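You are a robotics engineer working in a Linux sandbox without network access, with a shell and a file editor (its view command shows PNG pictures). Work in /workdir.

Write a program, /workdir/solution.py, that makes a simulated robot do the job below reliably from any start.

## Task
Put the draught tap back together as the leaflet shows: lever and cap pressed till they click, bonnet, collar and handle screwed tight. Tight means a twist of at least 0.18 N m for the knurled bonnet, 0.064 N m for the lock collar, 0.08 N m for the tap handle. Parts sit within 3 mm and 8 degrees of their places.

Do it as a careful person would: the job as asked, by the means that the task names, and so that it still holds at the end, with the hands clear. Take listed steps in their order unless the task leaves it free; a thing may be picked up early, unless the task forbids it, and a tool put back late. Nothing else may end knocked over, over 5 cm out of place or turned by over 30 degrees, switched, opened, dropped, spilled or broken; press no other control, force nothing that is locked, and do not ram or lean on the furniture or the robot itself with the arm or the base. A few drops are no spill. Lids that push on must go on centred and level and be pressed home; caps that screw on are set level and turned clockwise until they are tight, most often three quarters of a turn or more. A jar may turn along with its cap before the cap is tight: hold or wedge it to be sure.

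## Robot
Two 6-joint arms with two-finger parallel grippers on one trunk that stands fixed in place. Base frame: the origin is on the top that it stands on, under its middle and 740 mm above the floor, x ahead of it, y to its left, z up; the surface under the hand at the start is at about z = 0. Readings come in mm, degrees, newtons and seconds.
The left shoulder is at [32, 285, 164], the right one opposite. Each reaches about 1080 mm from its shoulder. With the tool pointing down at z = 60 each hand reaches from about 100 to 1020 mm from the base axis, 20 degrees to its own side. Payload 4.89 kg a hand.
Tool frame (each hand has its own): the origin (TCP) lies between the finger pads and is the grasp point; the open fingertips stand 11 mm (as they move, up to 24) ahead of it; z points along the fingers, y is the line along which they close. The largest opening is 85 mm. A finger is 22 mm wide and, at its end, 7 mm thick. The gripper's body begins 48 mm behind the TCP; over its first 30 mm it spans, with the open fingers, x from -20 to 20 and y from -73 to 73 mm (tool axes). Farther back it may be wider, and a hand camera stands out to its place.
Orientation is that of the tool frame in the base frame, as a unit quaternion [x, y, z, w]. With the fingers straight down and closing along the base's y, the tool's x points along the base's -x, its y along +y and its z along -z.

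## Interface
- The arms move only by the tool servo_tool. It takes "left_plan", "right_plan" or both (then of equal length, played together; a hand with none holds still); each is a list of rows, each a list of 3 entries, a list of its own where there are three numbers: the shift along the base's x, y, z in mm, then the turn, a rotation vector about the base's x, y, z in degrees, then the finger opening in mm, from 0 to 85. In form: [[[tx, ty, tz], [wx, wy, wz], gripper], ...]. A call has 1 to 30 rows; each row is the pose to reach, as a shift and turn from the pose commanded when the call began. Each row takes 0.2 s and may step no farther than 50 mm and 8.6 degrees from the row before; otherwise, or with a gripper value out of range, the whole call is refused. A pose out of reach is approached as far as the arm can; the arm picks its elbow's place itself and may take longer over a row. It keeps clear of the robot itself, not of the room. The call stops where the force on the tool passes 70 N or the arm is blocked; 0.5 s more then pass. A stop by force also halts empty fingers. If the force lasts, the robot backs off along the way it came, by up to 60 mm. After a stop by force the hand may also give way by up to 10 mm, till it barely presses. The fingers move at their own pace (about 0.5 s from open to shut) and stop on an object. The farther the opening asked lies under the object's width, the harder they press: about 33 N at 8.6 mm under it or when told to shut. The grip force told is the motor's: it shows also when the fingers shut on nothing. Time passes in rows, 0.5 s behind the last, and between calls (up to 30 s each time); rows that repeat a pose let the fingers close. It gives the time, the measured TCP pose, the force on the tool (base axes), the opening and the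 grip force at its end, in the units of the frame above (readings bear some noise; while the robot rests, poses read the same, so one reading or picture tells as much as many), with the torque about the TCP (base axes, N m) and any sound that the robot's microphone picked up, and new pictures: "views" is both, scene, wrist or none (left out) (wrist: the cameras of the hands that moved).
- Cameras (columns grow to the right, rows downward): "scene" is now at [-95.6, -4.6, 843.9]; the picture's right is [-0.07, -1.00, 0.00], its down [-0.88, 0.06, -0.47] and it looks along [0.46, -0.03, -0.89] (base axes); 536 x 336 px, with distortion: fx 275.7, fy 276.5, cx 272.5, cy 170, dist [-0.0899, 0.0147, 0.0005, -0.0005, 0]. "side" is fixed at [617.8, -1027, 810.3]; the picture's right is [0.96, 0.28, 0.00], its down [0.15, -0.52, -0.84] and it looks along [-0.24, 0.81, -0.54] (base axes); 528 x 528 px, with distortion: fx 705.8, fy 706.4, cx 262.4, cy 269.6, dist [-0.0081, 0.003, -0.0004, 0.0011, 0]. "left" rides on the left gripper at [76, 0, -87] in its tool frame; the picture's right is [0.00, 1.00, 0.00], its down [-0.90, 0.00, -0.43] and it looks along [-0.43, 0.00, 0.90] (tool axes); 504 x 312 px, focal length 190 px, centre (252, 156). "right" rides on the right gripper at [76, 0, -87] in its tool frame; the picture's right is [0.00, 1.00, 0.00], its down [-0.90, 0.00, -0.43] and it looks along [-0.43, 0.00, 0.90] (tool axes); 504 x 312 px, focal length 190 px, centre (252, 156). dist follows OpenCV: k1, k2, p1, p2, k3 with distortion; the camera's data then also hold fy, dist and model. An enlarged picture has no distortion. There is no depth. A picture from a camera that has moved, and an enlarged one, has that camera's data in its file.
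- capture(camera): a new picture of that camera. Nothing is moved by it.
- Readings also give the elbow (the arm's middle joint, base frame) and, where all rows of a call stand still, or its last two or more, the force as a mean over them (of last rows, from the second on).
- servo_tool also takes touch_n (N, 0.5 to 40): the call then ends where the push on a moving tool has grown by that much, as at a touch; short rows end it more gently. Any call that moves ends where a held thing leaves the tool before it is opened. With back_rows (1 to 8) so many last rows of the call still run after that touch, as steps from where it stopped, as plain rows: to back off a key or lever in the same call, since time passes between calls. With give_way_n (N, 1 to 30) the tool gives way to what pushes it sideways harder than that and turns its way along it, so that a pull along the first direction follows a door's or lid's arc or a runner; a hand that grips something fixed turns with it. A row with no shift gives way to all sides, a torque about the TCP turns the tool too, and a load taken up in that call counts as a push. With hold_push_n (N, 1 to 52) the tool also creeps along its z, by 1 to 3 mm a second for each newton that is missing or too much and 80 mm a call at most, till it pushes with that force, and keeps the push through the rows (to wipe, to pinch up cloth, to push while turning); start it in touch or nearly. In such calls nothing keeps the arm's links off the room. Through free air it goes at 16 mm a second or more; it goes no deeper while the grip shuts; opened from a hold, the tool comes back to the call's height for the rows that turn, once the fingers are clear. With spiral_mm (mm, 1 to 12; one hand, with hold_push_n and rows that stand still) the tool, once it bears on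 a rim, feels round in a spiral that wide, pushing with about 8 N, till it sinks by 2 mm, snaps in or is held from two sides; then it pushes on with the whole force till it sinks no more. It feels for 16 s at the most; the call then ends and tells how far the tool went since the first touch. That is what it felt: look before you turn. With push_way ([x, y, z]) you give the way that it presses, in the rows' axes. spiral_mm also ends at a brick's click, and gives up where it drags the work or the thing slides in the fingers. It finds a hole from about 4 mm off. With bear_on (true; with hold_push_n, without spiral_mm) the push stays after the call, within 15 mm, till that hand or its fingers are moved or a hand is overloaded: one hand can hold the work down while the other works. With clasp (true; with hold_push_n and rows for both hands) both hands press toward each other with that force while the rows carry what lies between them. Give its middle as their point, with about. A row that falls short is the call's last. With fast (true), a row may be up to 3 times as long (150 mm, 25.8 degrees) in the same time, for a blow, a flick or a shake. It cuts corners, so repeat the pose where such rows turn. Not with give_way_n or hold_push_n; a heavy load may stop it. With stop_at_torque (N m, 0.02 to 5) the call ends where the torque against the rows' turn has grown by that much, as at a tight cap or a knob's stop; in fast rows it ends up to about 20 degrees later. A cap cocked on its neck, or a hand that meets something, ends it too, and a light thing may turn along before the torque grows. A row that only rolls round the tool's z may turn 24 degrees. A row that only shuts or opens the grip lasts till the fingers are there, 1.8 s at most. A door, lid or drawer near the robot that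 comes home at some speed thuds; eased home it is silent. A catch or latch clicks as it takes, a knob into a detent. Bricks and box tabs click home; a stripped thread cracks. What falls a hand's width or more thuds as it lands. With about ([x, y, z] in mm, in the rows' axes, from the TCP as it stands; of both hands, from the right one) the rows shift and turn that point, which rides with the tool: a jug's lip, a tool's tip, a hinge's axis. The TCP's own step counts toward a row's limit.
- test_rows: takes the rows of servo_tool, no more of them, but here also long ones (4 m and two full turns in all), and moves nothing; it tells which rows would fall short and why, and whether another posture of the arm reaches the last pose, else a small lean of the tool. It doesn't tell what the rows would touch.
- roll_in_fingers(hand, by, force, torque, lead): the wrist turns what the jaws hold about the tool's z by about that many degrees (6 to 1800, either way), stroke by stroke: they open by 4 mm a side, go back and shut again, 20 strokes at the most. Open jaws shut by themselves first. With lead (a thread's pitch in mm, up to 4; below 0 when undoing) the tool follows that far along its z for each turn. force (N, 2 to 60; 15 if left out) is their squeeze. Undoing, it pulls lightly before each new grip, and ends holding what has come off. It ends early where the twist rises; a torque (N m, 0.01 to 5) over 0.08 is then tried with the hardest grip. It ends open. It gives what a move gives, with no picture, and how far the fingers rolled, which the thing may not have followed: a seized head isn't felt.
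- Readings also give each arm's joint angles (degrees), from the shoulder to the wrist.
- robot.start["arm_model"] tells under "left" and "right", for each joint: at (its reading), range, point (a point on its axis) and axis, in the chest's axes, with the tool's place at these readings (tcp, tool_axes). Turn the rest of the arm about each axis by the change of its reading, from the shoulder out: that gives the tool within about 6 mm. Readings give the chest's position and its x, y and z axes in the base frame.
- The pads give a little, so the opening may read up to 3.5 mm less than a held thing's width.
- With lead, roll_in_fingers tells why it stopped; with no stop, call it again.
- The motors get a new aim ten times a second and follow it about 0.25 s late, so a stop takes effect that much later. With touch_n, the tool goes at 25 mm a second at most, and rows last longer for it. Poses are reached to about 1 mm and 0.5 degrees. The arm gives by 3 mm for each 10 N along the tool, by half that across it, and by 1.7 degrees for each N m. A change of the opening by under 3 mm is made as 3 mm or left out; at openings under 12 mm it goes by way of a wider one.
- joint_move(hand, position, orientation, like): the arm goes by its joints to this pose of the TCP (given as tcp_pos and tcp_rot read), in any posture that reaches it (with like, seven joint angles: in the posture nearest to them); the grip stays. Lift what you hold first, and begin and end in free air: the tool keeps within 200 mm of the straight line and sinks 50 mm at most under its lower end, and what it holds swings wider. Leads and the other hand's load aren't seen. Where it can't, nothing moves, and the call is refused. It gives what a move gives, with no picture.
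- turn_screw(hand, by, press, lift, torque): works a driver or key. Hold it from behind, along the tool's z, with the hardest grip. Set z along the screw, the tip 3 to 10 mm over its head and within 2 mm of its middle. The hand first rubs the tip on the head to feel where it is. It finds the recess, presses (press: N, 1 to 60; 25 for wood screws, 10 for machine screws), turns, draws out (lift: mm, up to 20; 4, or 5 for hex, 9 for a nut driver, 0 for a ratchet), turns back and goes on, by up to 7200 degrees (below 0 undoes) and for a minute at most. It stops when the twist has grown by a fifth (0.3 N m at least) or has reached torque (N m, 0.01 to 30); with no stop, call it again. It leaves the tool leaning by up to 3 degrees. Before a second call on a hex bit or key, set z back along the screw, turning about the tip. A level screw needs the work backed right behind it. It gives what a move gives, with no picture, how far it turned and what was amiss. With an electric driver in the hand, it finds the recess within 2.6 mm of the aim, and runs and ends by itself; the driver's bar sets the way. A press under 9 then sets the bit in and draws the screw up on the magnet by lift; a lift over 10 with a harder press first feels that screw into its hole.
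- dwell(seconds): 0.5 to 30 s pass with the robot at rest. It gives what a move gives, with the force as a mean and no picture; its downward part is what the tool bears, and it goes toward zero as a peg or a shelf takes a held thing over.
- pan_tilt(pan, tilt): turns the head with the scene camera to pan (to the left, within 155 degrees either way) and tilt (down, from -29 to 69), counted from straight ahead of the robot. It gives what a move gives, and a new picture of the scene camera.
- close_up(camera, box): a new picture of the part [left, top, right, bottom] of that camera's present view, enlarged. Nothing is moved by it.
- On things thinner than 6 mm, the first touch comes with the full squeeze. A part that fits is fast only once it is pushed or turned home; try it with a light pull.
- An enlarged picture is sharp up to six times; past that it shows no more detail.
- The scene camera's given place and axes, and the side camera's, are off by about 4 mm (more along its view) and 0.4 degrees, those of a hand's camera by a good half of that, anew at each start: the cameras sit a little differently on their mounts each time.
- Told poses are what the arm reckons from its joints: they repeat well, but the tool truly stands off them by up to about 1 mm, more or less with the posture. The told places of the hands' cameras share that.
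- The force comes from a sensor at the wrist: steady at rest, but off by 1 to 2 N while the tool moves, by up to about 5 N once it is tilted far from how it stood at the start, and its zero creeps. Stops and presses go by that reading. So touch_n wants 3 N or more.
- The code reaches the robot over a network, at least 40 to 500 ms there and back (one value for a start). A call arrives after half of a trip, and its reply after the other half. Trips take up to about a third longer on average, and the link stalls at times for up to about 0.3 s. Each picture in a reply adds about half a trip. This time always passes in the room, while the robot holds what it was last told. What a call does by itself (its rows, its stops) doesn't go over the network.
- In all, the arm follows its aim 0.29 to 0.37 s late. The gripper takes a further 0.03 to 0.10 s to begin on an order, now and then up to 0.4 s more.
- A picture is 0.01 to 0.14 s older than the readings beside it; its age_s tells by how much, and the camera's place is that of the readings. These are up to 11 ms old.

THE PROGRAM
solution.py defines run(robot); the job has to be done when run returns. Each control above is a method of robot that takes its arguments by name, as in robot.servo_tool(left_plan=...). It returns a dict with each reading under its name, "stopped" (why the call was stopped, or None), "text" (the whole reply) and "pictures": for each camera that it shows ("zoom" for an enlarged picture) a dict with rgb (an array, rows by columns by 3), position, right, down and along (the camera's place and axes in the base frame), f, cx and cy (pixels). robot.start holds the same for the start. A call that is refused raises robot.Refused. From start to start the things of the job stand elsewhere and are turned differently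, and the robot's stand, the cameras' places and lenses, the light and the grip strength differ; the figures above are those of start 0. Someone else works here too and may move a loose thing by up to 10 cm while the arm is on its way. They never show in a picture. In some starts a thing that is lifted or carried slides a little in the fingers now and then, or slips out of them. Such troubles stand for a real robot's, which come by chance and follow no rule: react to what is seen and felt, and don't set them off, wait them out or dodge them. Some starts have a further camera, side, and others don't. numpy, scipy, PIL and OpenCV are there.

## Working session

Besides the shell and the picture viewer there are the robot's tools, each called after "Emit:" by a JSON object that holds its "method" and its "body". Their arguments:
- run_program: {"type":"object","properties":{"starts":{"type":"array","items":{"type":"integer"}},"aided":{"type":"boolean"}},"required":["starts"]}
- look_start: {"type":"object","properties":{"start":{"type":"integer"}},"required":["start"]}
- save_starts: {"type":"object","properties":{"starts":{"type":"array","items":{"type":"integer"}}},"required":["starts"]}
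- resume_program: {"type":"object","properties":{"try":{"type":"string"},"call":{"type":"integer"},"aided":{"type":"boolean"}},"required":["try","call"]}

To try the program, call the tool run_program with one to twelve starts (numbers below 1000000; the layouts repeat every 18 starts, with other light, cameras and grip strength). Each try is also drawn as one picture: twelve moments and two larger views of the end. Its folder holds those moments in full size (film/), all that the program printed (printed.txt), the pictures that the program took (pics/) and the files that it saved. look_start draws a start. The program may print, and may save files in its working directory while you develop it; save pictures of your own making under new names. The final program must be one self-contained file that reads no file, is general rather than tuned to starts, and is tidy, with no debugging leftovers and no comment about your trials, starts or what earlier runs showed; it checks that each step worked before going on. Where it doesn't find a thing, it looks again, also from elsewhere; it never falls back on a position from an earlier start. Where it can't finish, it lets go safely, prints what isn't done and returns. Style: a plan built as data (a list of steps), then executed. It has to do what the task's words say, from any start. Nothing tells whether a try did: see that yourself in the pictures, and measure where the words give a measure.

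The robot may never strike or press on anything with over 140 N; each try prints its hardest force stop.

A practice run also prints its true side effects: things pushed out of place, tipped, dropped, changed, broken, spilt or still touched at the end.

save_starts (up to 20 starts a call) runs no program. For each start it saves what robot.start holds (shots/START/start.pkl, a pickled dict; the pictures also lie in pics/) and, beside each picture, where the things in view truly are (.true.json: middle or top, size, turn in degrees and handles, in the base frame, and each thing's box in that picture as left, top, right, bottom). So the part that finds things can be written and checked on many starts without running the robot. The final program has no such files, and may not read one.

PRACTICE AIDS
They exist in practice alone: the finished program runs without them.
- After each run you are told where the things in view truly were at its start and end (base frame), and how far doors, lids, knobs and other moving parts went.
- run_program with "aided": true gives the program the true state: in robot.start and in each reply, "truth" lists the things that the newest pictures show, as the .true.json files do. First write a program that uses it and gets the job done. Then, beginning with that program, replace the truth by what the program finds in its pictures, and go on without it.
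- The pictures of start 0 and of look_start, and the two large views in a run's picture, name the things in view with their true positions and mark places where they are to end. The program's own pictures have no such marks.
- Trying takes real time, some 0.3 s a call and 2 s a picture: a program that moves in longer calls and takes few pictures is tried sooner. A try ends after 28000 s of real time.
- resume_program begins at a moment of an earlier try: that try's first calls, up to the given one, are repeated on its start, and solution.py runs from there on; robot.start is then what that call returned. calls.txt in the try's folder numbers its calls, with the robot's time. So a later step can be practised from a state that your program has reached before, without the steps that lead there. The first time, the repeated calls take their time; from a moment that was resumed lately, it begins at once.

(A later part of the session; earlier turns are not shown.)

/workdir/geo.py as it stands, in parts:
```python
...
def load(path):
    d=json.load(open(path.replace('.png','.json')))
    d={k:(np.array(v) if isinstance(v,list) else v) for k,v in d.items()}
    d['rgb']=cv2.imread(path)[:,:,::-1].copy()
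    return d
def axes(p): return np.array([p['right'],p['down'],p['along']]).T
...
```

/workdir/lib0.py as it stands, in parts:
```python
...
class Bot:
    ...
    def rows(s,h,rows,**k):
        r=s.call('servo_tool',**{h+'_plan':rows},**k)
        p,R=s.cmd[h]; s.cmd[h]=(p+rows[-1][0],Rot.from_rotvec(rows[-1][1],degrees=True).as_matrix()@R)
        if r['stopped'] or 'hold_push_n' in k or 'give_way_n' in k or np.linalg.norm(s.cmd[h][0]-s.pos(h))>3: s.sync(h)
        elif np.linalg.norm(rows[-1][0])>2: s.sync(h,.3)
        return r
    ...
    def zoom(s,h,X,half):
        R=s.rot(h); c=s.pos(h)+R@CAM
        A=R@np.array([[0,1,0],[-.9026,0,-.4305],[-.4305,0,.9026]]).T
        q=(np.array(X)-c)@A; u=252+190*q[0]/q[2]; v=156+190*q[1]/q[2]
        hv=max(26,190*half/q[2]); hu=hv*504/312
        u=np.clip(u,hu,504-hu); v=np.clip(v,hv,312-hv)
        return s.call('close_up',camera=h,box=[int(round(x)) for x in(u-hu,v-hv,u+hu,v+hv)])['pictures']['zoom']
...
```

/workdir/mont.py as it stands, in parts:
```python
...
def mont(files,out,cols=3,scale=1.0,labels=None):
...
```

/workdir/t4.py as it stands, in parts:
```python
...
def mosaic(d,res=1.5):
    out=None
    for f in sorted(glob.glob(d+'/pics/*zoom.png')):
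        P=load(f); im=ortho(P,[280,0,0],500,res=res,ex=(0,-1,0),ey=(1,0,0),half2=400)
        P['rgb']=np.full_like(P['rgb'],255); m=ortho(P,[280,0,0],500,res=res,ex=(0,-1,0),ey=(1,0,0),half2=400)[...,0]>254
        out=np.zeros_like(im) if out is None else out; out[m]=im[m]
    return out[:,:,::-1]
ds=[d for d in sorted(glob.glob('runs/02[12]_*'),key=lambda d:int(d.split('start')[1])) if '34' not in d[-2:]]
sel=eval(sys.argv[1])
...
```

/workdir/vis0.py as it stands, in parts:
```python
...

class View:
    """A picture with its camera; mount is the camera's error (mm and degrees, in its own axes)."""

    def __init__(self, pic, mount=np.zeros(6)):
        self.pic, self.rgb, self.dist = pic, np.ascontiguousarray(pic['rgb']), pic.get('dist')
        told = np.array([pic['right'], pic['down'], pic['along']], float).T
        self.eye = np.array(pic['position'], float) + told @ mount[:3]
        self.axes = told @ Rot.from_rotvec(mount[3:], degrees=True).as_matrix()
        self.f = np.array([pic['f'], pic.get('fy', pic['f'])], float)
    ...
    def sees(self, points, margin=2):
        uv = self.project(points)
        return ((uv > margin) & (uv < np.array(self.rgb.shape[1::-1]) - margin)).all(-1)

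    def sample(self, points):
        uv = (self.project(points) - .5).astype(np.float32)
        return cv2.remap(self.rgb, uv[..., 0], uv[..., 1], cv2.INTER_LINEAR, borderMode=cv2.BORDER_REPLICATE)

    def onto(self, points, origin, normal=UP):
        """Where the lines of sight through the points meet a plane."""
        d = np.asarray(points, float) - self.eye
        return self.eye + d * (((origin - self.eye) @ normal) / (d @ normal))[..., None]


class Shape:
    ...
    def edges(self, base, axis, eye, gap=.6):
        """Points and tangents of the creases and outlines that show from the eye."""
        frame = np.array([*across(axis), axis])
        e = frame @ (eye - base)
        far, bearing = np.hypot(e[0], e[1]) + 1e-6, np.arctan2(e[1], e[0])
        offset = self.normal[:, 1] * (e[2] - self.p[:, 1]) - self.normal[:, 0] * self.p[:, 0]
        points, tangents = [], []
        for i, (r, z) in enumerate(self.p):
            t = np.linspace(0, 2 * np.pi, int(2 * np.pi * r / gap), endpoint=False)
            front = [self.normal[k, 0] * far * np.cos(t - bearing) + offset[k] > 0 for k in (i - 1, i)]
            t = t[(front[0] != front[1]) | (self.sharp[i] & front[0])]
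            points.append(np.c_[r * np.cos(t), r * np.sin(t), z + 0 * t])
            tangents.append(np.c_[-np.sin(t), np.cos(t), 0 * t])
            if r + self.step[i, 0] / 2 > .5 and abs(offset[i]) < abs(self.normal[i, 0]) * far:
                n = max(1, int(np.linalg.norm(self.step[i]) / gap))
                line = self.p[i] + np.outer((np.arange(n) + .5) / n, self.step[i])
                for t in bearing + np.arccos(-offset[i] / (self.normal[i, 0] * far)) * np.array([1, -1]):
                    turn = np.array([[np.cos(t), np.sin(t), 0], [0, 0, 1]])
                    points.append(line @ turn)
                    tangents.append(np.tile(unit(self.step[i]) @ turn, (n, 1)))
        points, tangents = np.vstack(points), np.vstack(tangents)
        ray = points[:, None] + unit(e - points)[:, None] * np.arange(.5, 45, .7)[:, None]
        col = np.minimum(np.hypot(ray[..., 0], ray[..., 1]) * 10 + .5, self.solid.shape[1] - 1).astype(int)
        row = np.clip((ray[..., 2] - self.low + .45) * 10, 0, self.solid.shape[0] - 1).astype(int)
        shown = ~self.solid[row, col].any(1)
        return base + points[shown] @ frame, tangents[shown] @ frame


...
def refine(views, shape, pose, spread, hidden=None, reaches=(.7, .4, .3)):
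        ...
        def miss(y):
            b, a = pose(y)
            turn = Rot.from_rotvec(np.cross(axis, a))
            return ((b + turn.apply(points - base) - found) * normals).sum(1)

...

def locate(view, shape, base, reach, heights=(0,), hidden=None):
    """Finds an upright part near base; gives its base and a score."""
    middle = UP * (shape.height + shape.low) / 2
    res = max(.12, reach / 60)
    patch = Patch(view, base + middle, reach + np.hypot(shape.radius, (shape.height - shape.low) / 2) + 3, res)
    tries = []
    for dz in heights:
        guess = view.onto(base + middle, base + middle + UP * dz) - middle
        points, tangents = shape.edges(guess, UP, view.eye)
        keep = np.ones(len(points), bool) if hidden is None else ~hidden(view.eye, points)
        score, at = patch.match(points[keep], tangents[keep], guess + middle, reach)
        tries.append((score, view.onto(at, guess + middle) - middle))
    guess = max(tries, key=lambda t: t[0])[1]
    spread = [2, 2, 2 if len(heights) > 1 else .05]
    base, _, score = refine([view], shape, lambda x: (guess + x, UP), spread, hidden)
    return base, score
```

View /workdir/v/a.png

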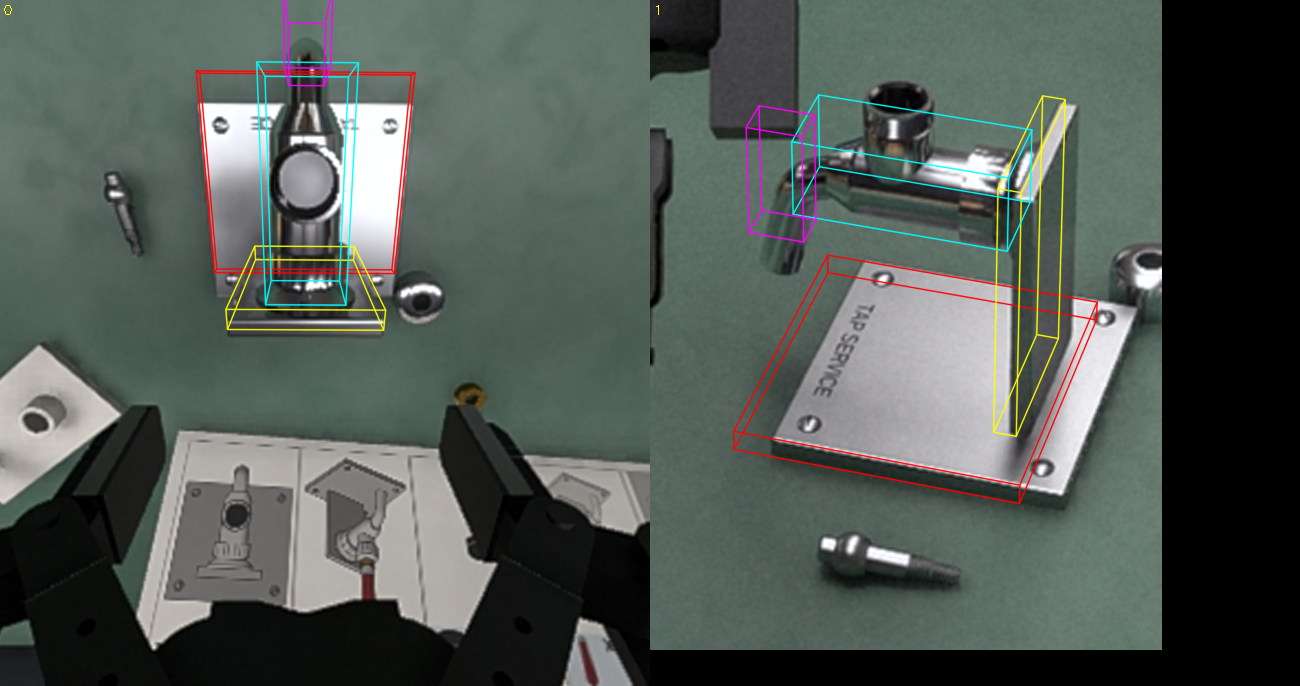

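```bash
mkdir -p /workdir/src; cd /workdir; cat > src/a_base.py <<'E'
"""Puts a draught tap back together: seat, lever, cup, bonnet, collar, handle and cap, in the leaflet's order.

Lengths are in mm, angles in degrees, forces in N and torques in N m, all in the robot's base frame.
"""
from dataclasses import dataclass
from itertools import product

import cv2
import numpy as np
from scipy.ndimage import gaussian_filter1d
from scipy.optimize import least_squares
from scipy.spatial.transform import Rotation as Rot

# ---------------------------------------------------------------- geometry

UP = np.array([0., 0., 1.])


def unit(v):
    v = np.asarray(v, float)
    return v / np.maximum(np.linalg.norm(v, axis=-1, keepdims=True), 1e-9)


def across(axis):
    """Two unit vectors square to an axis and to each other."""
    a = unit(np.cross(axis, np.eye(3)[np.argmin(np.abs(axis))]))
    return a, np.cross(axis, a)


def turn(x=0., y=0., z=0.):
    """The matrix of a rotation vector."""
    return Rot.from_rotvec([x, y, z], degrees=True).as_matrix()


def slant(axis):
    """The angle of a direction from the upright."""
    return np.degrees(np.arccos(np.clip(axis[2], -1, 1)))


def bearing(v):
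    return np.degrees(np.arctan2(v[1], v[0]))


class Solid:
    """A block, swollen sideways by a radius; with no width and no depth it is a cylinder."""

    def __init__(self, middle, half, radius=0., axes=np.eye(3)):
        self.middle, self.half, self.radius, self.axes = np.array(middle, float), np.array(half, float), radius, axes

    def placed(self, origin, yaw):
        return Solid(origin + turn(z=yaw) @ self.middle, self.half, self.radius, turn(z=yaw) @ self.axes)

    def distance(self, points):
        q = np.abs((points - self.middle) @ self.axes) - self.half
        side = np.hypot(np.maximum(q[..., 0], 0), np.maximum(q[..., 1], 0)) - self.radius
        side += np.minimum(np.maximum(q[..., 0], q[..., 1]), 0)
        return np.hypot(np.maximum(side, 0), np.maximum(q[..., 2], 0)) + np.minimum(np.maximum(side, q[..., 2]), 0)

    def corners(self):
        ring = [turn(z=a)[0] * self.radius for a in range(0, 360, 30)]
        local = [np.multiply(signs, self.half) + r for signs in product((-1, 1), repeat=3) for r in ring]
        return self.middle + np.array(local) @ self.axes.T


E
python - <<'E'
s=open('/workdir/vis0.py').read()
i=s.index('class View:'); j=s.index('def locate(')
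s=s[i:j].replace('far, bearing = np.hypot(e[0], e[1]) + 1e-6, np.arctan2(e[1], e[0])','far, toward = np.hypot(e[0], e[1]) + 1e-6, np.arctan2(e[1], e[0])').replace('t - bearing','t - toward').replace('in bearing +','in toward +').replace('turn = np.array([[np.cos','side = np.array([[np.cos').replace('line @ turn','line @ side').replace('step[i]) @ turn','step[i]) @ side').replace('turn = Rot.from_rotvec(np.cross(axis, a))','tip = Rot.from_rotvec(np.cross(axis, a))').replace('turn.apply','tip.apply')
open('/workdir/src/b_vision.py','w').write('# ---------------------------------------------------------------- vision\n\n'+s)
E
cat > src/c_map.py <<'E'
class Map:
    """Views from one eye, laid flat on the table with one cell for each mm."""
    CORNER, SIZE = np.array([-100., -600.]), (850, 1200)

    def __init__(self, views):
        self.view = views[0]
        cells = np.dstack([*np.indices(self.SIZE) + self.CORNER[:, None, None], np.zeros(self.SIZE)])
        self.rgb, self.seen = np.zeros((*self.SIZE, 3), np.uint8), np.zeros(self.SIZE, bool)
        for view in views:
            seen = view.sees(cells)
            self.rgb[seen] = view.sample(cells)[seen]
            self.seen |= seen
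        self.ground = cv2.medianBlur(self.rgb, 71)
        log = np.log(cv2.GaussianBlur(self.rgb.astype(np.float32), (0, 0), 1) + 12)
        hue = log - log.mean(2, keepdims=True)
        table = np.median(hue[self.seen], axis=0)
        self.foreign = np.clip(1.5 - 2.5 * (hue @ table) / (table @ table), 0, 1) * self.seen
        change = log - np.log(self.ground + np.float32(12))
        self.odd = np.hypot(change.mean(2) / .4, change.std(2) / .07) > 1

    def cells(self, points):
        return self.view.onto(points, 0 * UP)[..., :2] - self.CORNER

    def cover(self, solids, shape=None, offset=0, scale=1):
        """The cells that solids hide from the eye."""
        mask = np.zeros(shape or self.SIZE, np.uint8)
        for solid in solids:
            corners = solid.corners()
            corners[:, 2] = np.minimum(corners[:, 2], self.view.eye[2] - 60)
            hull = cv2.convexHull(((self.cells(corners) + offset)[:, ::-1] * 4 / scale).astype(np.int32))
            cv2.fillConvexPoly(mask, hull, 1, shift=2)
        return mask

    def find(self, model, yaws, reach, taken=()):
        """Where a model's outline best parts the table from what stands on it; gives place, yaw and a score."""
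        origin, near = np.r_[self.CORNER + np.array(self.SIZE) / 2, 0], np.inf
        for scale in (4, 2):
            foreign = cv2.resize(self.foreign, None, fx=1 / scale, fy=1 / scale, interpolation=cv2.INTER_AREA)
            spots = np.dstack(np.indices(foreign.shape)) * scale + self.CORNER + (scale - 1) / 2
            allowed = np.linalg.norm(spots - origin[:2], axis=2) < near
            allowed &= self.cover(taken, foreign.shape, scale=scale) == 0
            n, band, tries = np.array(reach) // scale, np.ones((7, 7), np.uint8), []
            for yaw in yaws:
                solids = [solid.placed(origin, yaw) for solid in model]
                mask = self.cover(solids, tuple(2 * n + 1), n * scale - self.cells(origin), scale)
                inner, outer = mask - cv2.erode(mask, band), cv2.dilate(mask, band) - mask
                kernel = (inner / inner.sum() - outer / outer.sum()).astype(np.float32)
                score = cv2.filter2D(foreign, -1, kernel) * allowed
                tries.append((score.max(), yaw, *spots[np.unravel_index(score.argmax(), score.shape)]))
            score, yaw, *place = max(tries)
            origin, near, yaws = np.array([*place, 0.]), 25, yaw + np.arange(-5, 5.5)
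        return origin, yaw, float(score)

    def blobs(self, hiding):
        """Small things that stand out from the table: middle, length, width and tints of each."""
        blind = cv2.dilate(self.cover(hiding) | ~self.seen, np.ones((9, 9), np.uint8))
        odd = cv2.morphologyEx((self.odd & (blind == 0)).astype(np.uint8), cv2.MORPH_CLOSE, np.ones((5, 5), np.uint8))
        count, labels, stats, middles = cv2.connectedComponentsWithStats(odd)
        found = []
        for i, (col, row, w, h, area) in enumerate(stats[1:], 1):
            if not 60 < area < 6000:
                continue
            box = np.s_[max(0, row - 8):row + h + 8, max(0, col - 8):col + w + 8]
            own = labels[box] == i
            around = (blind[box] == 0) & (odd[box] == 0)
            if around.any() and self.foreign[box][around].mean() < .45:
                width, length = sorted(cv2.minAreaRect(np.argwhere(own).astype(np.float32))[1])
                cut = bool(cv2.dilate(blind[box], np.ones((3, 3), np.uint8))[own].any())
                found.append(Blob(np.r_[middles[i][::-1] + self.CORNER, 0], self.view, length, width, cut,
                                  tints(self.rgb[box][own], np.median(self.rgb[box][around], axis=0))))
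        return found


@dataclass
class Blob:
    spot: np.ndarray
    view: View
    length: float
    width: float
    cut: bool
    tints: dict


def tints(pixels, ground):
    """The share of each tint among pixels, given the colour of the table beside them."""
    r, g, b = pixels.reshape(-1, 3).T + 4.
    light, grey = (r + g + b) / (np.sum(ground) + 12), np.maximum(r, b) < 1.35 * np.minimum(r, b)
    shares = {'blue': (b > 1.5 * r) & (b > 1.1 * g), 'yellow': (r > 1.6 * b) & (g > 1.3 * b) & (r > g), 'red': r > 1.8 * g,
              'white': grey & (light > 1.2), 'black': grey & (light < .7)}
    return {name: float(mask.mean()) for name, mask in shares.items()}


E
cat > src/d_things.py <<'E'
# ---------------------------------------------------------------- the things

TAP = [Solid((23.5, 0, 4), (52.5, 54, 4)), Solid((49.5, 0, 55), (4, 29, 55)), Solid((10, 0, 87), (35, 15, 15)),
       Solid((-34, 0, 75), (4, 0, 22), 7), Solid((0, 0, 109), (0, 0, 9.5), 12)]
BOARD = [Solid((0, 0, 5), (70, 35, 5)), Solid((-35, 0, 18), (0, 0, 9), 12), Solid((35, 0, 58), (0, 0, 48), 11)]
LEAFLET = [Solid((96, 0, 133), (164, 210, 2), axes=turn(y=-54))]
MAST = [Solid((0, 0, 50), (0, 0, 50), 52), Solid((-10, 0, 120), (70, 28, 20)),
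        Solid((-50, 0, 420), (0, 0, 300), 24, turn(y=-8))]
E
cat > t6.py <<'E'
import glob,json,time,sys
for f in 'a_base b_vision c_map d_things'.split(): exec(open(f'src/{f}.py').read())
from geo import load; from mont import mont
np.set_printoptions(precision=1,suppress=True)
ds=[d for d in sorted(glob.glob('runs/02[12]_*'),key=lambda d:int(d.split('start')[1])) if '34' not in d[-2:]]
ims=[]
for d in [ds[i] for i in eval(sys.argv[1])]:
    T=json.load(open(d+'/truth.json')); t=time.time()
    m=Map([View(load(f)) for f in sorted(glob.glob(d+'/pics/*zoom.png'))]); t1=time.time()
    L=m.find(LEAFLET,range(-40,41,4),(90,240)); sol=[s.placed(*L[:2]) for s in LEAFLET]+MAST
    B=m.find(BOARD,range(0,360,8),(130,130),sol); sol+=[s.placed(*B[:2]) for s in BOARD]
    P=m.find(TAP,range(0,360,10),(130,130),sol); sol+=[s.placed(*P[:2]) for s in TAP]
    bl=m.blobs(sol); lt=T['tap leaflet']; bt=T.get('drying board',{'centre':[0,0,0],'yaw':0})
    print(d[-2:],'L',(L[0]+turn(z=L[1])@[96,0,0]-lt['centre'])[:2],L[1]-lt['yaw']-90,'%.2f'%L[2],'B',(B[0]-bt['centre'])[:2],(B[1]-bt['yaw']+180)%360-180,'%.2f'%B[2],'T',P[0][:2],P[1],'%.2f'%P[2],'t %.1f %.1f'%(t1-t,time.time()-t1))
    im=m.rgb.copy(); 
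    cv2.drawContours(im,cv2.findContours(m.cover(sol),0,1)[0],-1,(255,0,0),1)
    seen=set()
    for b in bl:
        n,e=min(((k,np.linalg.norm((b.view.onto(b.spot,UP*8)-v['centre'])[:2])) for k,v in T.items()),key=lambda a:a[1])
        if e<25: seen.add(n)
        if len(sys.argv)>2: print('    ',n if e<25 else '-----',round(e),'%.0f x %.0f'%(b.length,b.width),'cut' if b.cut else '',{k:round(v,2) for k,v in b.tints.items() if v>.03})
        cv2.circle(im,tuple((b.spot[:2]-m.CORNER)[::-1].astype(int)),30,(255,255,0) if e<25 else (255,0,255),2)
    print('   missed',set(T)-seen-{'tap leaflet','drying board','tap handle'},'blobs',len(bl))
    ims.append(im[::-1,::-1,::-1])
mont(ims,'v/a.png',3,.5)
E
python t6.py "range(17)"
```

```text
18 L [-5.9 -3.9] 0.0 0.86 B [-10.5  -2.5] -180.0 0.61 T [314.5 -31.5] 0.0 0.69 t 0.8 1.2
   missed set() blobs 15
19 L [12.5  2.5] 0.0 0.84 B [7.5 2.5] -1.0 0.77 T [282.5  72.5] 0.0 0.68 t 0.7 1.1
   missed {'ball lever'} blobs 13
20 L [-2.6 -1.5] 0.0 0.81 B [-5.5  2.5] -4.0 0.60 T [318.5 -31.5] 0.0 0.70 t 0.7 1.0
   missed set() blobs 10
21 L [ 6.3 -0.2] 0.0 0.85 B [ 3.5 -0.5] 1.0 0.80 T [228.5  68.5] 0.0 0.71 t 0.6 1.0
   missed {'handle cap'} blobs 14
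22 L [ 3.7 -1.2] 1.0 0.68 B [-248.5 -156.5] -101.0 0.43 T [324.5  16.5] 0.0 0.67 t 0.7 1.0
   missed set() blobs 16
23 L [ 3.5 -0.8] 0.0 0.76 B [ 2.5 -1.5] 1.0 0.61 T [324.5  18.5] 0.0 0.67 t 0.6 1.0
   missed {'ball lever'} blobs 17
24 L [15.8  8.2] 0.0 0.81 B [11.5  1.5] -1.0 0.78 T [332.5  72.5] 0.0 0.67 t 0.7 1.0
   missed {'bearing cup'} blobs 14
25 L [-470.   453.2] 18.0 0.34 B [-244.5 -147.5] -114.0 0.41 T [324.5  16.5] 0.0 0.58 t 0.7 1.1
   missed set() blobs 39
26 L [-2.5 -5.5] 0.0 0.85 B [-6.5 -6.5] 178.0 0.50 T [318.5 -35.5] 0.0 0.71 t 0.7 1.1
   missed set() blobs 15
27 L [ 1.3 -4.2] 0.0 0.83 B [ 0.5 -6.5] 1.0 0.67 T [322.5 -35.5] 0.0 0.69 t 0.7 1.2
   missed set() blobs 12
28 L [ 7.3 -9.6] -1.0 0.68 B [ 2.5 -6.5] 0.0 0.75 T [278.5 114.5] 0.0 0.72 t 0.7 1.1
   missed {'lock collar'} blobs 14
29 L [13.1 -3.1] 0.0 0.78 B [ 6.5 -3.5] 0.0 0.71 T [280.5  66.5] 0.0 0.75 t 0.8 1.1
   missed {'ball seat'} blobs 11
30 L [3.4 3.5] -1.0 0.87 B [0.5 5.5] -1.0 0.67 T [324.5  24.5] 0.0 0.62 t 0.7 1.0
   missed set() blobs 15
31 L [11.6  2.1] 0.0 0.79 B [8.5 2.5] -180.0 0.65 T [280.5 -27.5] 0.0 0.79 t 0.7 0.9
   missed set() blobs 17
32 L [13.4 -5.5] -1.0 0.70 B [ 7.5 -4.5] 0.0 0.79 T [332.5 -31.5] 0.0 0.79 t 0.6 0.9
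   missed {'ball lever'} blobs 13
33 L [5.4 3.1] 1.0 0.75 B [ 288.5 -215.5] -82.0 0.76 T [224.5 -29.5] 0.0 0.78 t 0.6 0.9
   missed {'knurled bonnet'} blobs 14
35 L [13.5  9.5] 0.0 0.85 B [9.5 7.5] -179.0 0.73 T [334.5 -71.5] 0.0 0.75 t 0.6 0.9
   missed {'ball seat'} blobs 12
```

```bash
cd /workdir; cat > t7.py <<'E'
import glob,json,time,sys
for f in 'a_base b_vision c_map d_things'.split(): exec(open(f'src/{f}.py').read())
from geo import load; from mont import mont
np.set_printoptions(precision=2,suppress=True)
ds=[d for d in sorted(glob.glob('runs/02[12]_*'),key=lambda d:int(d.split('start')[1])) if '34' not in d[-2:]]
ims=[]
for k,d in enumerate(ds):
    T=json.load(open(d+'/truth.json'))
    m=Map([View(load(f)) for f in sorted(glob.glob(d+'/pics/*zoom.png'))])
    log=np.log(cv2.GaussianBlur(m.rgb.astype(np.float32),(0,0),2)+12); hue=log-log.mean(2,keepdims=True)
    at=lambda p:hue[tuple((np.array(p[:2])-m.CORNER).astype(int))]
    print(d[-2:],'table',np.median(hue[m.seen],0),np.median(m.rgb[m.seen],0),'glare',at([0,110]),'board',at(T.get('drying board',T['tap leaflet'])['centre']),'leaf',at(np.array(T['tap leaflet']['centre'])-[60,0,0]))
    if k in eval(sys.argv[1]): ims+=[m.rgb[::-1,::-1,::-1],np.dstack([m.foreign*255]*3).astype(np.uint8)[::-1,::-1],np.dstack([m.odd*255]*3).astype(np.uint8)[::-1,::-1]]
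mont(ims,'v/a.png',3,.42)
E
python t7.py "[3,4,7]"
```

```text
18 table [-0.07  0.09 -0.02] [ 97. 118. 103.] glare [-0.05  0.07 -0.02] board [ 0.04  0.01 -0.05] leaf [ 0.15 -0.05 -0.1 ]
19 table [-0.06  0.08 -0.03] [77. 91. 79.] glare [-0.03  0.06 -0.03] board [ 0.05 -0.   -0.05] leaf [ 0.15 -0.05 -0.1 ]
20 table [-0.03  0.08 -0.05] [106. 120. 103.] glare [-0.02  0.07 -0.05] board [ 0.08 -0.01 -0.07] leaf [ 0.09 -0.02 -0.08]
21 table [-0.09  0.09 -0.  ] [ 98. 121. 108.] glare [-0.08  0.08 -0.  ] board [ 0.01  0.01 -0.02] leaf [ 0.02  0.   -0.03]
22 table [-0.02  0.08 -0.06] [124. 142. 120.] glare [ 0.01  0.05 -0.06] board [ 0.04  0.01 -0.06] leaf [ 0.07 -0.   -0.07]
23 table [-0.11  0.08  0.02] [74. 92. 86.] glare [-0.08  0.05  0.02] board [ 0.01 -0.01 -0.  ] leaf [ 0.21 -0.11 -0.09]
24 table [-0.1   0.09  0.01] [ 82. 102.  92.] glare [-0.09  0.08  0.01] board [ 0.01  0.   -0.02] leaf [ 0.06 -0.02 -0.04]
25 table [-0.02  0.09 -0.08] [ 99. 112.  92.] glare [ 0.01  0.06 -0.08] board [ 0.1  0.  -0.1] leaf [ 0.13 -0.02 -0.12]
26 table [-0.04  0.09 -0.06] [ 99. 116.  98.] glare [-0.01  0.07 -0.06] board [ 0.08  0.01 -0.08] leaf [ 0.29 -0.11 -0.18]
27 table [-0.03  0.09 -0.06] [101. 116.  98.] glare [-0.01  0.07 -0.06] board [ 0.08 -0.   -0.08] leaf [ 0.25 -0.09 -0.16]
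28 table [-0.07  0.09 -0.03] [119. 143. 124.] glare [-0.04  0.07 -0.02] board [ 0.04  0.01 -0.04] leaf [ 0.04  0.01 -0.05]
29 table [-0.04  0.09 -0.05] [129. 151. 128.] glare [-0.01  0.06 -0.05] board [ 0.01  0.01 -0.01] leaf [ 0.13 -0.04 -0.1 ]
30 table [-0.1   0.08  0.02] [ 83. 103.  95.] glare [-0.07  0.06  0.01] board [ 0.01 -0.   -0.01] leaf [ 0.26 -0.14 -0.12]
31 table [-0.07  0.07 -0.  ] [83. 97. 89.] glare [-0.05  0.06 -0.01] board [ 0.05 -0.01 -0.03] leaf [ 0.04 -0.01 -0.03]
32 table [-0.07  0.09 -0.02] [ 93. 112.  98.] glare [-0.05  0.07 -0.02] board [ 0.04  0.   -0.05] leaf [ 0.27 -0.12 -0.15]
33 table [-0.09  0.1  -0.01] [80. 98. 87.] glare [-0.06  0.08 -0.02] board [ 0.02  0.01 -0.04] leaf [ 0.04  0.   -0.05]
35 table [-0.06  0.08 -0.02] [106. 125. 110.] glare [-0.05  0.07 -0.02] board [ 0.04 -0.   -0.04] leaf [ 0.07 -0.01 -0.05]
```

View /workdir/v/a.png

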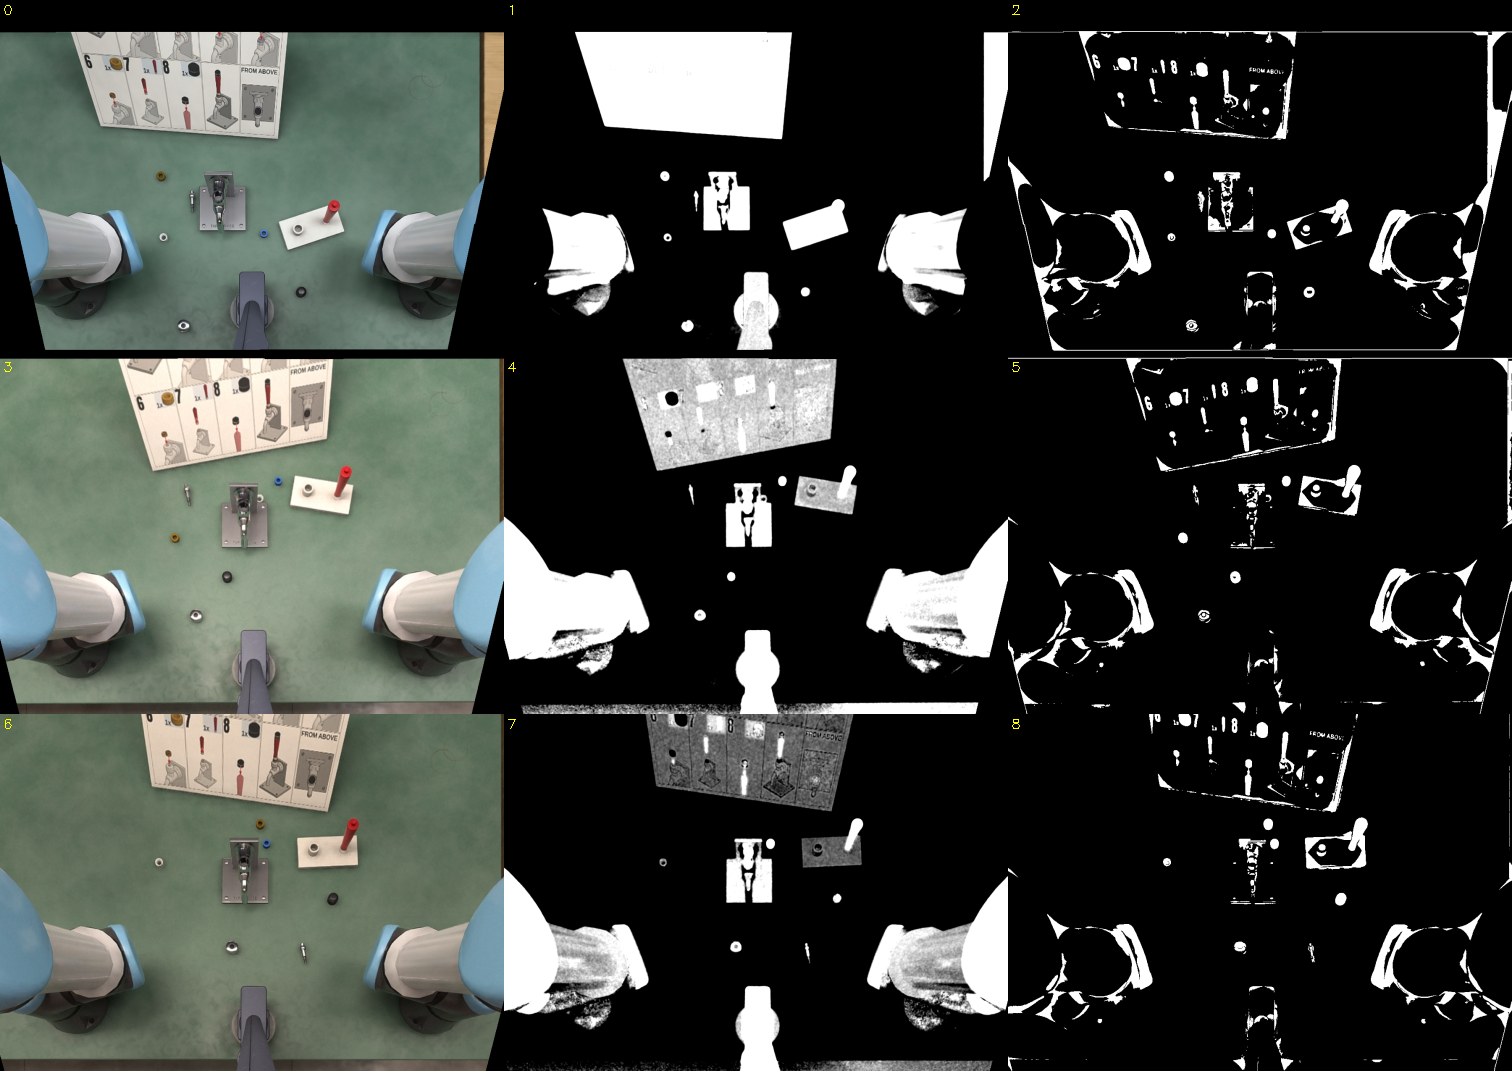

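```bash
cd /workdir; cat > src/c_map.py <<'E'
def tints(pixels, ground):
    """Which pixels have which tint, given the colour of the table."""
    r, g, b = np.moveaxis(pixels + np.float32(4), -1, 0)
    light, grey = (r + g + b) / (np.sum(ground) + 12), np.maximum(r, b) < 1.4 * np.minimum(r, b)
    return {'blue': (b > 1.7 * r) & (b > 1.25 * g), 'yellow': (r > 1.7 * b) & (g > 1.4 * b) & (r > g), 'red': r > 1.8 * g,
            'white': grey & (light > 1.1), 'black': grey & (light < .65)}


@dataclass
class Blob:
    """Something small that stands out from the table."""
    spot: np.ndarray
    yaw: float
    length: float
    width: float
    cut: bool
    tints: dict
    tried: set

    def solid(self):
        height, radius = self.spot[2] + self.spot[2].clip(0, 48), min(self.width / 2, 15)
        half = ((self.length - self.width) / 2 * (height < 50), 0, height / 2)
        return Solid(self.spot * [1, 1, 0] + UP * height / 2, half, radius, turn(z=self.yaw))


class Map:
    """Views from one eye, laid flat on the table with one cell for each mm."""
    CORNER, SIZE = np.array([-100., -600.]), (850, 1200)

    def __init__(self, views):
        self.view = views[0]
        cells = np.dstack([*np.indices(self.SIZE) + self.CORNER[:, None, None], np.zeros(self.SIZE)])
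        self.rgb, self.seen = np.zeros((*self.SIZE, 3), np.uint8), np.zeros(self.SIZE, bool)
        for view in views:
            seen = view.sees(cells)
            self.rgb[seen] = view.sample(cells)[seen]
            self.seen |= seen
        r, g, b = np.log(cv2.GaussianBlur(self.rgb.astype(np.float32), (0, 0), 1.2) + 12).transpose(2, 0, 1)
        green, warm = g - (r + b) / 2, r - b
        table = self.seen & (green > .07)
        off = np.hypot((green - np.median(green[table])) / .12, (warm - np.median(warm[table])) / .4)
        self.foreign = np.clip(2.5 * off - 1, 0, 1) * self.seen

    def cells(self, points):
        return self.view.onto(points, 0 * UP)[..., :2] - self.CORNER

    def cover(self, solids, shape=SIZE, offset=0, scale=1):
        """The cells that solids hide from the eye."""
        mask = np.zeros(shape, np.uint8)
        for solid in solids:
            corners = solid.corners()
            corners[:, 2] = np.minimum(corners[:, 2], self.view.eye[2] - 60)
            hull = cv2.convexHull(((self.cells(corners) + offset)[:, ::-1] * 4 / scale).astype(np.int32))
            cv2.fillConvexPoly(mask, hull, 1, shift=2)
        return mask

    def find(self, model, yaws, reach, taken):
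        """Where a model's outline best parts the table from what stands on it; gives its place and yaw."""
        origin, near = np.r_[self.CORNER + np.array(self.SIZE) / 2, 0], np.inf
        for scale in (4, 2):
            foreign = cv2.resize(self.foreign, None, fx=1 / scale, fy=1 / scale, interpolation=cv2.INTER_AREA)
            spots = np.dstack(np.indices(foreign.shape)) * scale + self.CORNER + (scale - 1) / 2
            allowed = np.linalg.norm(spots - origin[:2], axis=2) < near
            allowed &= self.cover(taken, foreign.shape, scale=scale) == 0
            n, band, tries = np.array(reach) // scale, np.ones((7, 7), np.uint8), []
            for yaw in yaws:
                solids = [solid.placed(origin, yaw) for solid in model]
                mask = self.cover(solids, tuple(2 * n + 1), n * scale - self.cells(origin), scale)
                inner, outer = mask - cv2.erode(mask, band), cv2.dilate(mask, band) - mask
                kernel = (inner / inner.sum() - outer / outer.sum()).astype(np.float32)
                score = cv2.filter2D(foreign, -1, kernel) * allowed
                tries.append((score.max(), yaw, *spots[np.unravel_index(score.argmax(), score.shape)]))
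            score, yaw, *place = max(tries)
            origin, near, yaws = np.array([*place, 0.]), 25, yaw + np.arange(-5, 5.5)
        self.score = score
        return (origin, yaw) if score > .5 else None

    def blobs(self, printed, plain):
        """The small things in view: none on the printed solids, and only coloured ones on the plain solids."""
        grow = np.ones((11, 11), np.uint8)
        blind = cv2.dilate(self.cover(printed) | ~self.seen, grow) > 0
        covered = blind | (cv2.dilate(self.cover(plain), grow) > 0)
        colours = tints(self.rgb, 0)
        coloured = (colours['blue'] | colours['yellow'] | colours['red']) & ~blind
        mask = ((self.foreign > .5) & ~covered | coloured).astype(np.uint8)
        _, labels, stats, middles = cv2.connectedComponentsWithStats(cv2.morphologyEx(mask, cv2.MORPH_CLOSE, grow[:3, :3]))
        found = []
        for i, (col, row, w, h, area) in enumerate(stats):
            box = np.s_[max(0, row - 9):row + h + 9, max(0, col - 9):col + w + 9]
            own, table = labels[box] == i, (self.foreign[box] < .5) & self.seen[box]
            if i == 0 or not 50 < area < 6000 or not table.any():
                continue
            _, sides, angle = cv2.minAreaRect(np.argwhere(own).astype(np.float32))
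            shares = {k: m.mean() for k, m in tints(self.rgb[box][own], np.median(self.rgb[box][table], axis=0)).items()}
            spot = self.view.onto(np.r_[middles[i][::-1] + self.CORNER, 0], UP * (58 if shares['red'] > .5 else 9))
            cut = cv2.dilate(covered[box].astype(np.uint8), grow[:3, :3])[own].any()
            found.append(Blob(spot, angle + 90 * (sides[1] > sides[0]), max(sides), min(sides), cut, shares, set()))
        return found


E
sed -i 's/^BOARD = .*/BOARD = [Solid((0, 0, 5), (70, 35, 5)), Solid((-35, 0, 18), (0, 0, 9), 12), Solid((35, 0, 18), (0, 0, 9), 12)]/' src/d_things.py
cat > t6.py <<'E'
import glob,json,time,sys
for f in 'a_base b_vision c_map d_things'.split(): exec(open(f'src/{f}.py').read())
from geo import load; from mont import mont
np.set_printoptions(precision=1,suppress=True)
ds=[d for d in sorted(glob.glob('runs/02[12]_*'),key=lambda d:int(d.split('start')[1])) if '34' not in d[-2:]]
ims=[];rows=[]
for d in [ds[i] for i in eval(sys.argv[1])]:
    T=json.load(open(d+'/truth.json')); t=time.time()
    m=Map([View(load(f)) for f in sorted(glob.glob(d+'/pics/*zoom.png'))]); t1=time.time()
    L=m.find(LEAFLET,range(-40,41,4),(90,240),[]); a=m.score; pr=[s.placed(*L) for s in LEAFLET]+MAST
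    P=m.find(TAP,range(0,360,10),(130,130),pr); c=m.score; sol=[s.placed(*P) for s in TAP]
    B=m.find(BOARD[:1],range(0,180,6),(130,130),pr+sol); b=m.score; sol+=[s.placed(*B) for s in BOARD]
    bl=m.blobs(pr,sol); lt=T['tap leaflet']; bt=T.get('drying board',{'centre':[0,0,0],'yaw':0})
    print(d[-2:],'L',(L[0]+turn(z=L[1])@[96,0,0]-lt['centre'])[:2],L[1]-lt['yaw']-90,'%.2f'%a,'B',(B[0]-bt['centre'])[:2],(B[1]-bt['yaw']+90)%180-90,'%.2f'%b,'T',P[0][:2],P[1],'%.2f'%c,end=' ')
    im=m.rgb.copy(); 
    cv2.drawContours(im,cv2.findContours(m.cover(sol+pr),0,1)[0],-1,(255,0,0),1)
    seen=set()
    for b in bl:
        n,e=min(((k,np.linalg.norm((b.spot-v['centre'])[:2])) for k,v in T.items()),key=lambda a:a[1])
        if e<30: seen.add(n)
        rows.append((n if e<30 else '-----',d[-2:],round(e),'%.0f x %.0f'%(b.length,b.width),'cut' if b.cut else '',' '.join(f'{k}{v:.2f}' for k,v in b.tints.items() if v>.03)))
        cv2.circle(im,tuple((m.cells(b.spot))[::-1].astype(int)),30,(255,255,0) if e<30 else (255,0,255),2)
    print('missed',set(T)-seen-{'tap leaflet','drying board'},'blobs',len(bl))
    ims.append(im[::-1,::-1,::-1])
mont(ims,'v/a.png',3,.5)
import itertools
for k,g in itertools.groupby(sorted(rows),lambda r:r[0]): print(k,':',' | '.join(' '.join(map(str,r[1:])) for r in list(g)[:22]))
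E
python t6.py "range(17)"
```

```text
18 L [-5.9 -3.9] 0.0 0.84 B [-10.5  -2.5] 0.0 0.73 T [314.5 -31.5] 0.0 0.74 missed set() blobs 7
19 L [12.5  2.5] 0.0 0.83 B [7.5 2.5] -1.0 0.77 T [282.5  72.5] 0.0 0.74 missed {'ball lever'} blobs 8
20 L [-2.6 -1.1] -1.0 0.86 B [-3.5  0.5] 0.0 0.68 T [320.5 -31.5] 0.0 0.75 missed set() blobs 9
21 L [ 6.3 -0.2] 0.0 0.85 B [ 3.5 -0.5] 1.0 0.78 T [228.5  68.5] 0.0 0.84 missed {'handle cap'} blobs 7
22 L [ 1.7 -1.2] 1.0 0.85 B [ 1.5 -2.5] 0.0 0.70 T [324.5  16.5] 0.0 0.77 missed set() blobs 8
23 L [ 1.5 -0.8] 0.0 0.74 B [ 2.5 -1.5] 1.0 0.73 T [324.5  18.5] 0.0 0.81 missed {'ball lever'} blobs 10
24 L [15.8  8.2] 0.0 0.80 B [11.5  1.5] -1.0 0.78 T [332.5  72.5] 0.0 0.82 missed {'bearing cup'} blobs 8
25 L [ 4.6 -6.9] 0.0 0.85 B [ 3.5 -5.5] 0.0 0.72 T [326.5  16.5] 0.0 0.75 missed set() blobs 10
26 L [-4.5 -5.5] 0.0 0.86 B [-6.5 -6.5] 0.0 0.80 T [318.5 -35.5] 0.0 0.79 missed set() blobs 7
27 L [-0.6 -4.5] 1.0 0.84 B [ 0.5 -6.5] 1.0 0.78 T [322.5 -35.5] 0.0 0.76 missed set() blobs 9
28 L [  5.3 -13.6] -1.0 0.69 B [ 4.5 -6.5] 0.0 0.75 T [278.5 114.5] 0.0 0.78 missed {'lock collar'} blobs 9
29 L [11.1  0.9] 0.0 0.80 B [ 6.5 -3.5] 0.0 0.74 T [280.5  66.5] 0.0 0.80 missed {'ball seat'} blobs 10
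30 L [3.4 3.5] -1.0 0.83 B [0.5 5.5] -1.0 0.68 T [324.5  24.5] 0.0 0.73 missed set() blobs 9
31 L [11.6  2.1] 0.0 0.79 B [8.5 2.5] 0.0 0.77 T [280.5 -27.5] 0.0 0.78 missed set() blobs 11
32 L [13.4 -7.5] -1.0 0.72 B [ 7.5 -4.5] 0.0 0.78 T [332.5 -31.5] 0.0 0.78 missed {'ball lever'} blobs 9
33 L [3.4 3.1] 1.0 0.74 B [ 288.5 -215.5] -82.0 0.77 T [224.5 -29.5] 0.0 0.79 missed {'knurled bonnet'} blobs 9
35 L [13.5  9.5] 0.0 0.83 B [9.5 7.5] -1.0 0.81 T [334.5 -71.5] 0.0 0.78 missed {'ball seat'} blobs 8
----- : 19 298 40 x 5  white0.13 black0.05 | 19 350 125 x 45 cut white0.61 black0.36 | 20 448 46 x 6   | 20 489 53 x 20  white0.81 | 21 293 77 x 3 cut white0.97 | 22 490 30 x 4  white0.18 black0.07 | 23 321 14 x 10   | 23 358 31 x 4  white0.62 black0.05 | 23 367 36 x 6   | 23 445 154 x 8 cut yellow0.56 black0.11 | 24 228 127 x 6 cut white0.97 | 24 401 35 x 6  white0.04 black0.06 | 25 250 61 x 3 cut white0.98 | 25 397 27 x 5  white0.18 black0.08 | 25 453 51 x 7  black0.04 | 27 415 16 x 4  white0.27 black0.18 | 27 444 37 x 6  white0.58 black0.08 | 28 181 125 x 21 cut white0.94 | 28 247 143 x 15 cut white0.98 | 28 256 25 x 5 cut white0.95 | 29 236 212 x 5 cut white0.98 | 29 284 38 x 4  white0.09 black0.04
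ball lever : 18 14 41 x 10  white0.22 black0.20 | 20 5 45 x 11  white0.31 black0.26 | 21 6 49 x 12  white0.38 black0.21 | 22 4 51 x 11  white0.32 black0.10 | 24 5 44 x 12  white0.30 black0.20 | 25 5 50 x 10  white0.41 black0.26 | 26 4 45 x 11  white0.39 black0.18 | 27 19 17 x 6 cut white0.16 black0.14 | 28 4 49 x 11 cut white0.44 black0.06 | 29 10 39 x 12 cut white0.40 black0.08 | 30 8 49 x 11  white0.41 black0.12 | 31 8 50 x 11  white0.35 black0.26 | 33 2 46 x 11  white0.36 black0.14 | 35 14 52 x 12  white0.30 black0.13
ball seat : 18 5 20 x 12 cut white0.63 black0.04 | 19 8 19 x 19  white0.67 black0.09 | 20 4 20 x 19  white0.61 black0.07 | 21 2 21 x 18  white0.72 | 22 8 11 x 8 cut white0.83 | 23 3 21 x 19  white0.65 black0.07 | 24 8 23 x 19  white0.69 black0.06 | 25 5 22 x 19  white0.66 black0.07 | 26 9 22 x 19  white0.75 black0.06 | 27 7 21 x 19  white0.66 black0.08 | 28 4 20 x 20  white0.62 | 30 4 21 x 19  white0.68 black0.06 | 31 5 21 x 20  white0.66 | 32 8 22 x 19  white0.64 black0.06 | 33 2 22 x 19  white0.67 black0.04
bearing cup : 18 13 23 x 20  blue0.68 | 19 7 21 x 21  blue0.63 black0.06 | 20 5 21 x 21  blue0.63 black0.05 | 21 2 22 x 20  blue0.64 black0.03 | 22 4 24 x 20  blue0.69 | 23 2 23 x 21  blue0.76 | 25 5 23 x 20  blue0.65 black0.04 | 26 10 24 x 20  blue0.69 | 27 7 21 x 21  blue0.57 black0.07 | 28 5 22 x 20  blue0.64 black0.07 | 29 7 23 x 22  blue0.67 black0.03 | 30 7 23 x 20  blue0.80 | 31 6 22 x 21  blue0.72 | 32 6 23 x 20  blue0.71 black0.04 | 33 2 22 x 21  blue0.65 black0.04 | 35 12 23 x 20 cut blue0.74 black0.03
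handle cap : 18 9 23 x 21  black0.76 | 19 17 19 x 5 cut black1.00 | 20 4 26 x 21  black0.89 | 22 4 22 x 21  black0.79 | 23 2 22 x 21  black0.79 | 24 10 23 x 22  black0.87 | 25 6 23 x 21  black0.86 | 26 9 23 x 21  black0.85 | 27 7 23 x 22  white0.03 black0.79 | 28 8 22 x 22  black0.82 | 29 9 23 x 20  black0.88 | 30 6 23 x 21  black0.81 | 31 7 24 x 21  black0.87 | 32 8 24 x 22  black0.88 | 33 7 21 x 10 cut black0.95 | 35 13 24 x 21  black0.88
knurled bonnet : 18 6 28 x 27 cut white0.43 black0.34 | 19 11 29 x 28  white0.38 black0.34 | 20 1 29 x 28  white0.31 black0.35 | 21 12 25 x 8 cut white0.20 black0.21 | 22 4 28 x 28  white0.40 black0.26 | 23 1 27 x 27  white0.27 black0.52 | 24 11 28 x 28  white0.33 black0.37 | 25 5 29 x 28  white0.32 black0.32 | 26 7 29 x 28  white0.35 black0.38 | 27 5 29 x 29  white0.47 black0.30 | 28 3 28 x 28  white0.32 black0.27 | 29 11 29 x 29  white0.53 black0.26 | 30 6 28 x 26 cut white0.42 black0.30 | 31 11 29 x 28 cut white0.52 black0.23 | 32 9 29 x 28  white0.35 black0.31 | 35 16 29 x 28 cut white0.52 black0.26
lock collar : 18 13 25 x 21  yellow0.71 black0.05 | 19 6 23 x 21  yellow0.73 black0.08 | 20 9 25 x 21  yellow0.80 | 21 2 23 x 22  yellow0.71 black0.09 | 22 6 23 x 21  yellow0.80 black0.04 | 23 6 25 x 21  yellow0.68 black0.10 | 24 7 23 x 22  yellow0.71 black0.11 | 25 5 26 x 22  yellow0.82 | 26 8 23 x 22  yellow0.79 black0.05 | 27 9 25 x 20  yellow0.79 black0.03 | 29 5 24 x 22  yellow0.76 black0.05 | 30 6 23 x 22  yellow0.71 black0.10 | 31 5 25 x 22  yellow0.70 black0.08 | 32 8 25 x 22  yellow0.74 black0.06 | 33 3 24 x 22  yellow0.68 black0.08 | 35 10 24 x 21  yellow0.74 black0.09
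tap handle : 18 8 93 x 31 cut red0.85 | 19 18 70 x 30 cut red0.86 | 20 7 82 x 31 cut red0.86 | 21 23 31 x 29 cut red0.85 | 22 15 79 x 31 cut red0.83 | 23 3 57 x 25 cut red0.95 | 24 23 73 x 31 cut red0.85 | 25 17 82 x 31 cut red0.85 | 26 13 82 x 31 cut red0.82 | 27 15 88 x 31 cut red0.87 | 28 20 71 x 31 cut red0.85 | 29 22 70 x 31 cut red0.84 | 30 10 78 x 30 cut red0.84 | 31 19 80 x 31 cut red0.86 | 32 21 76 x 31 cut red0.86 | 33 15 69 x 31 cut red0.86 | 35 20 84 x 30 cut red0.86
```

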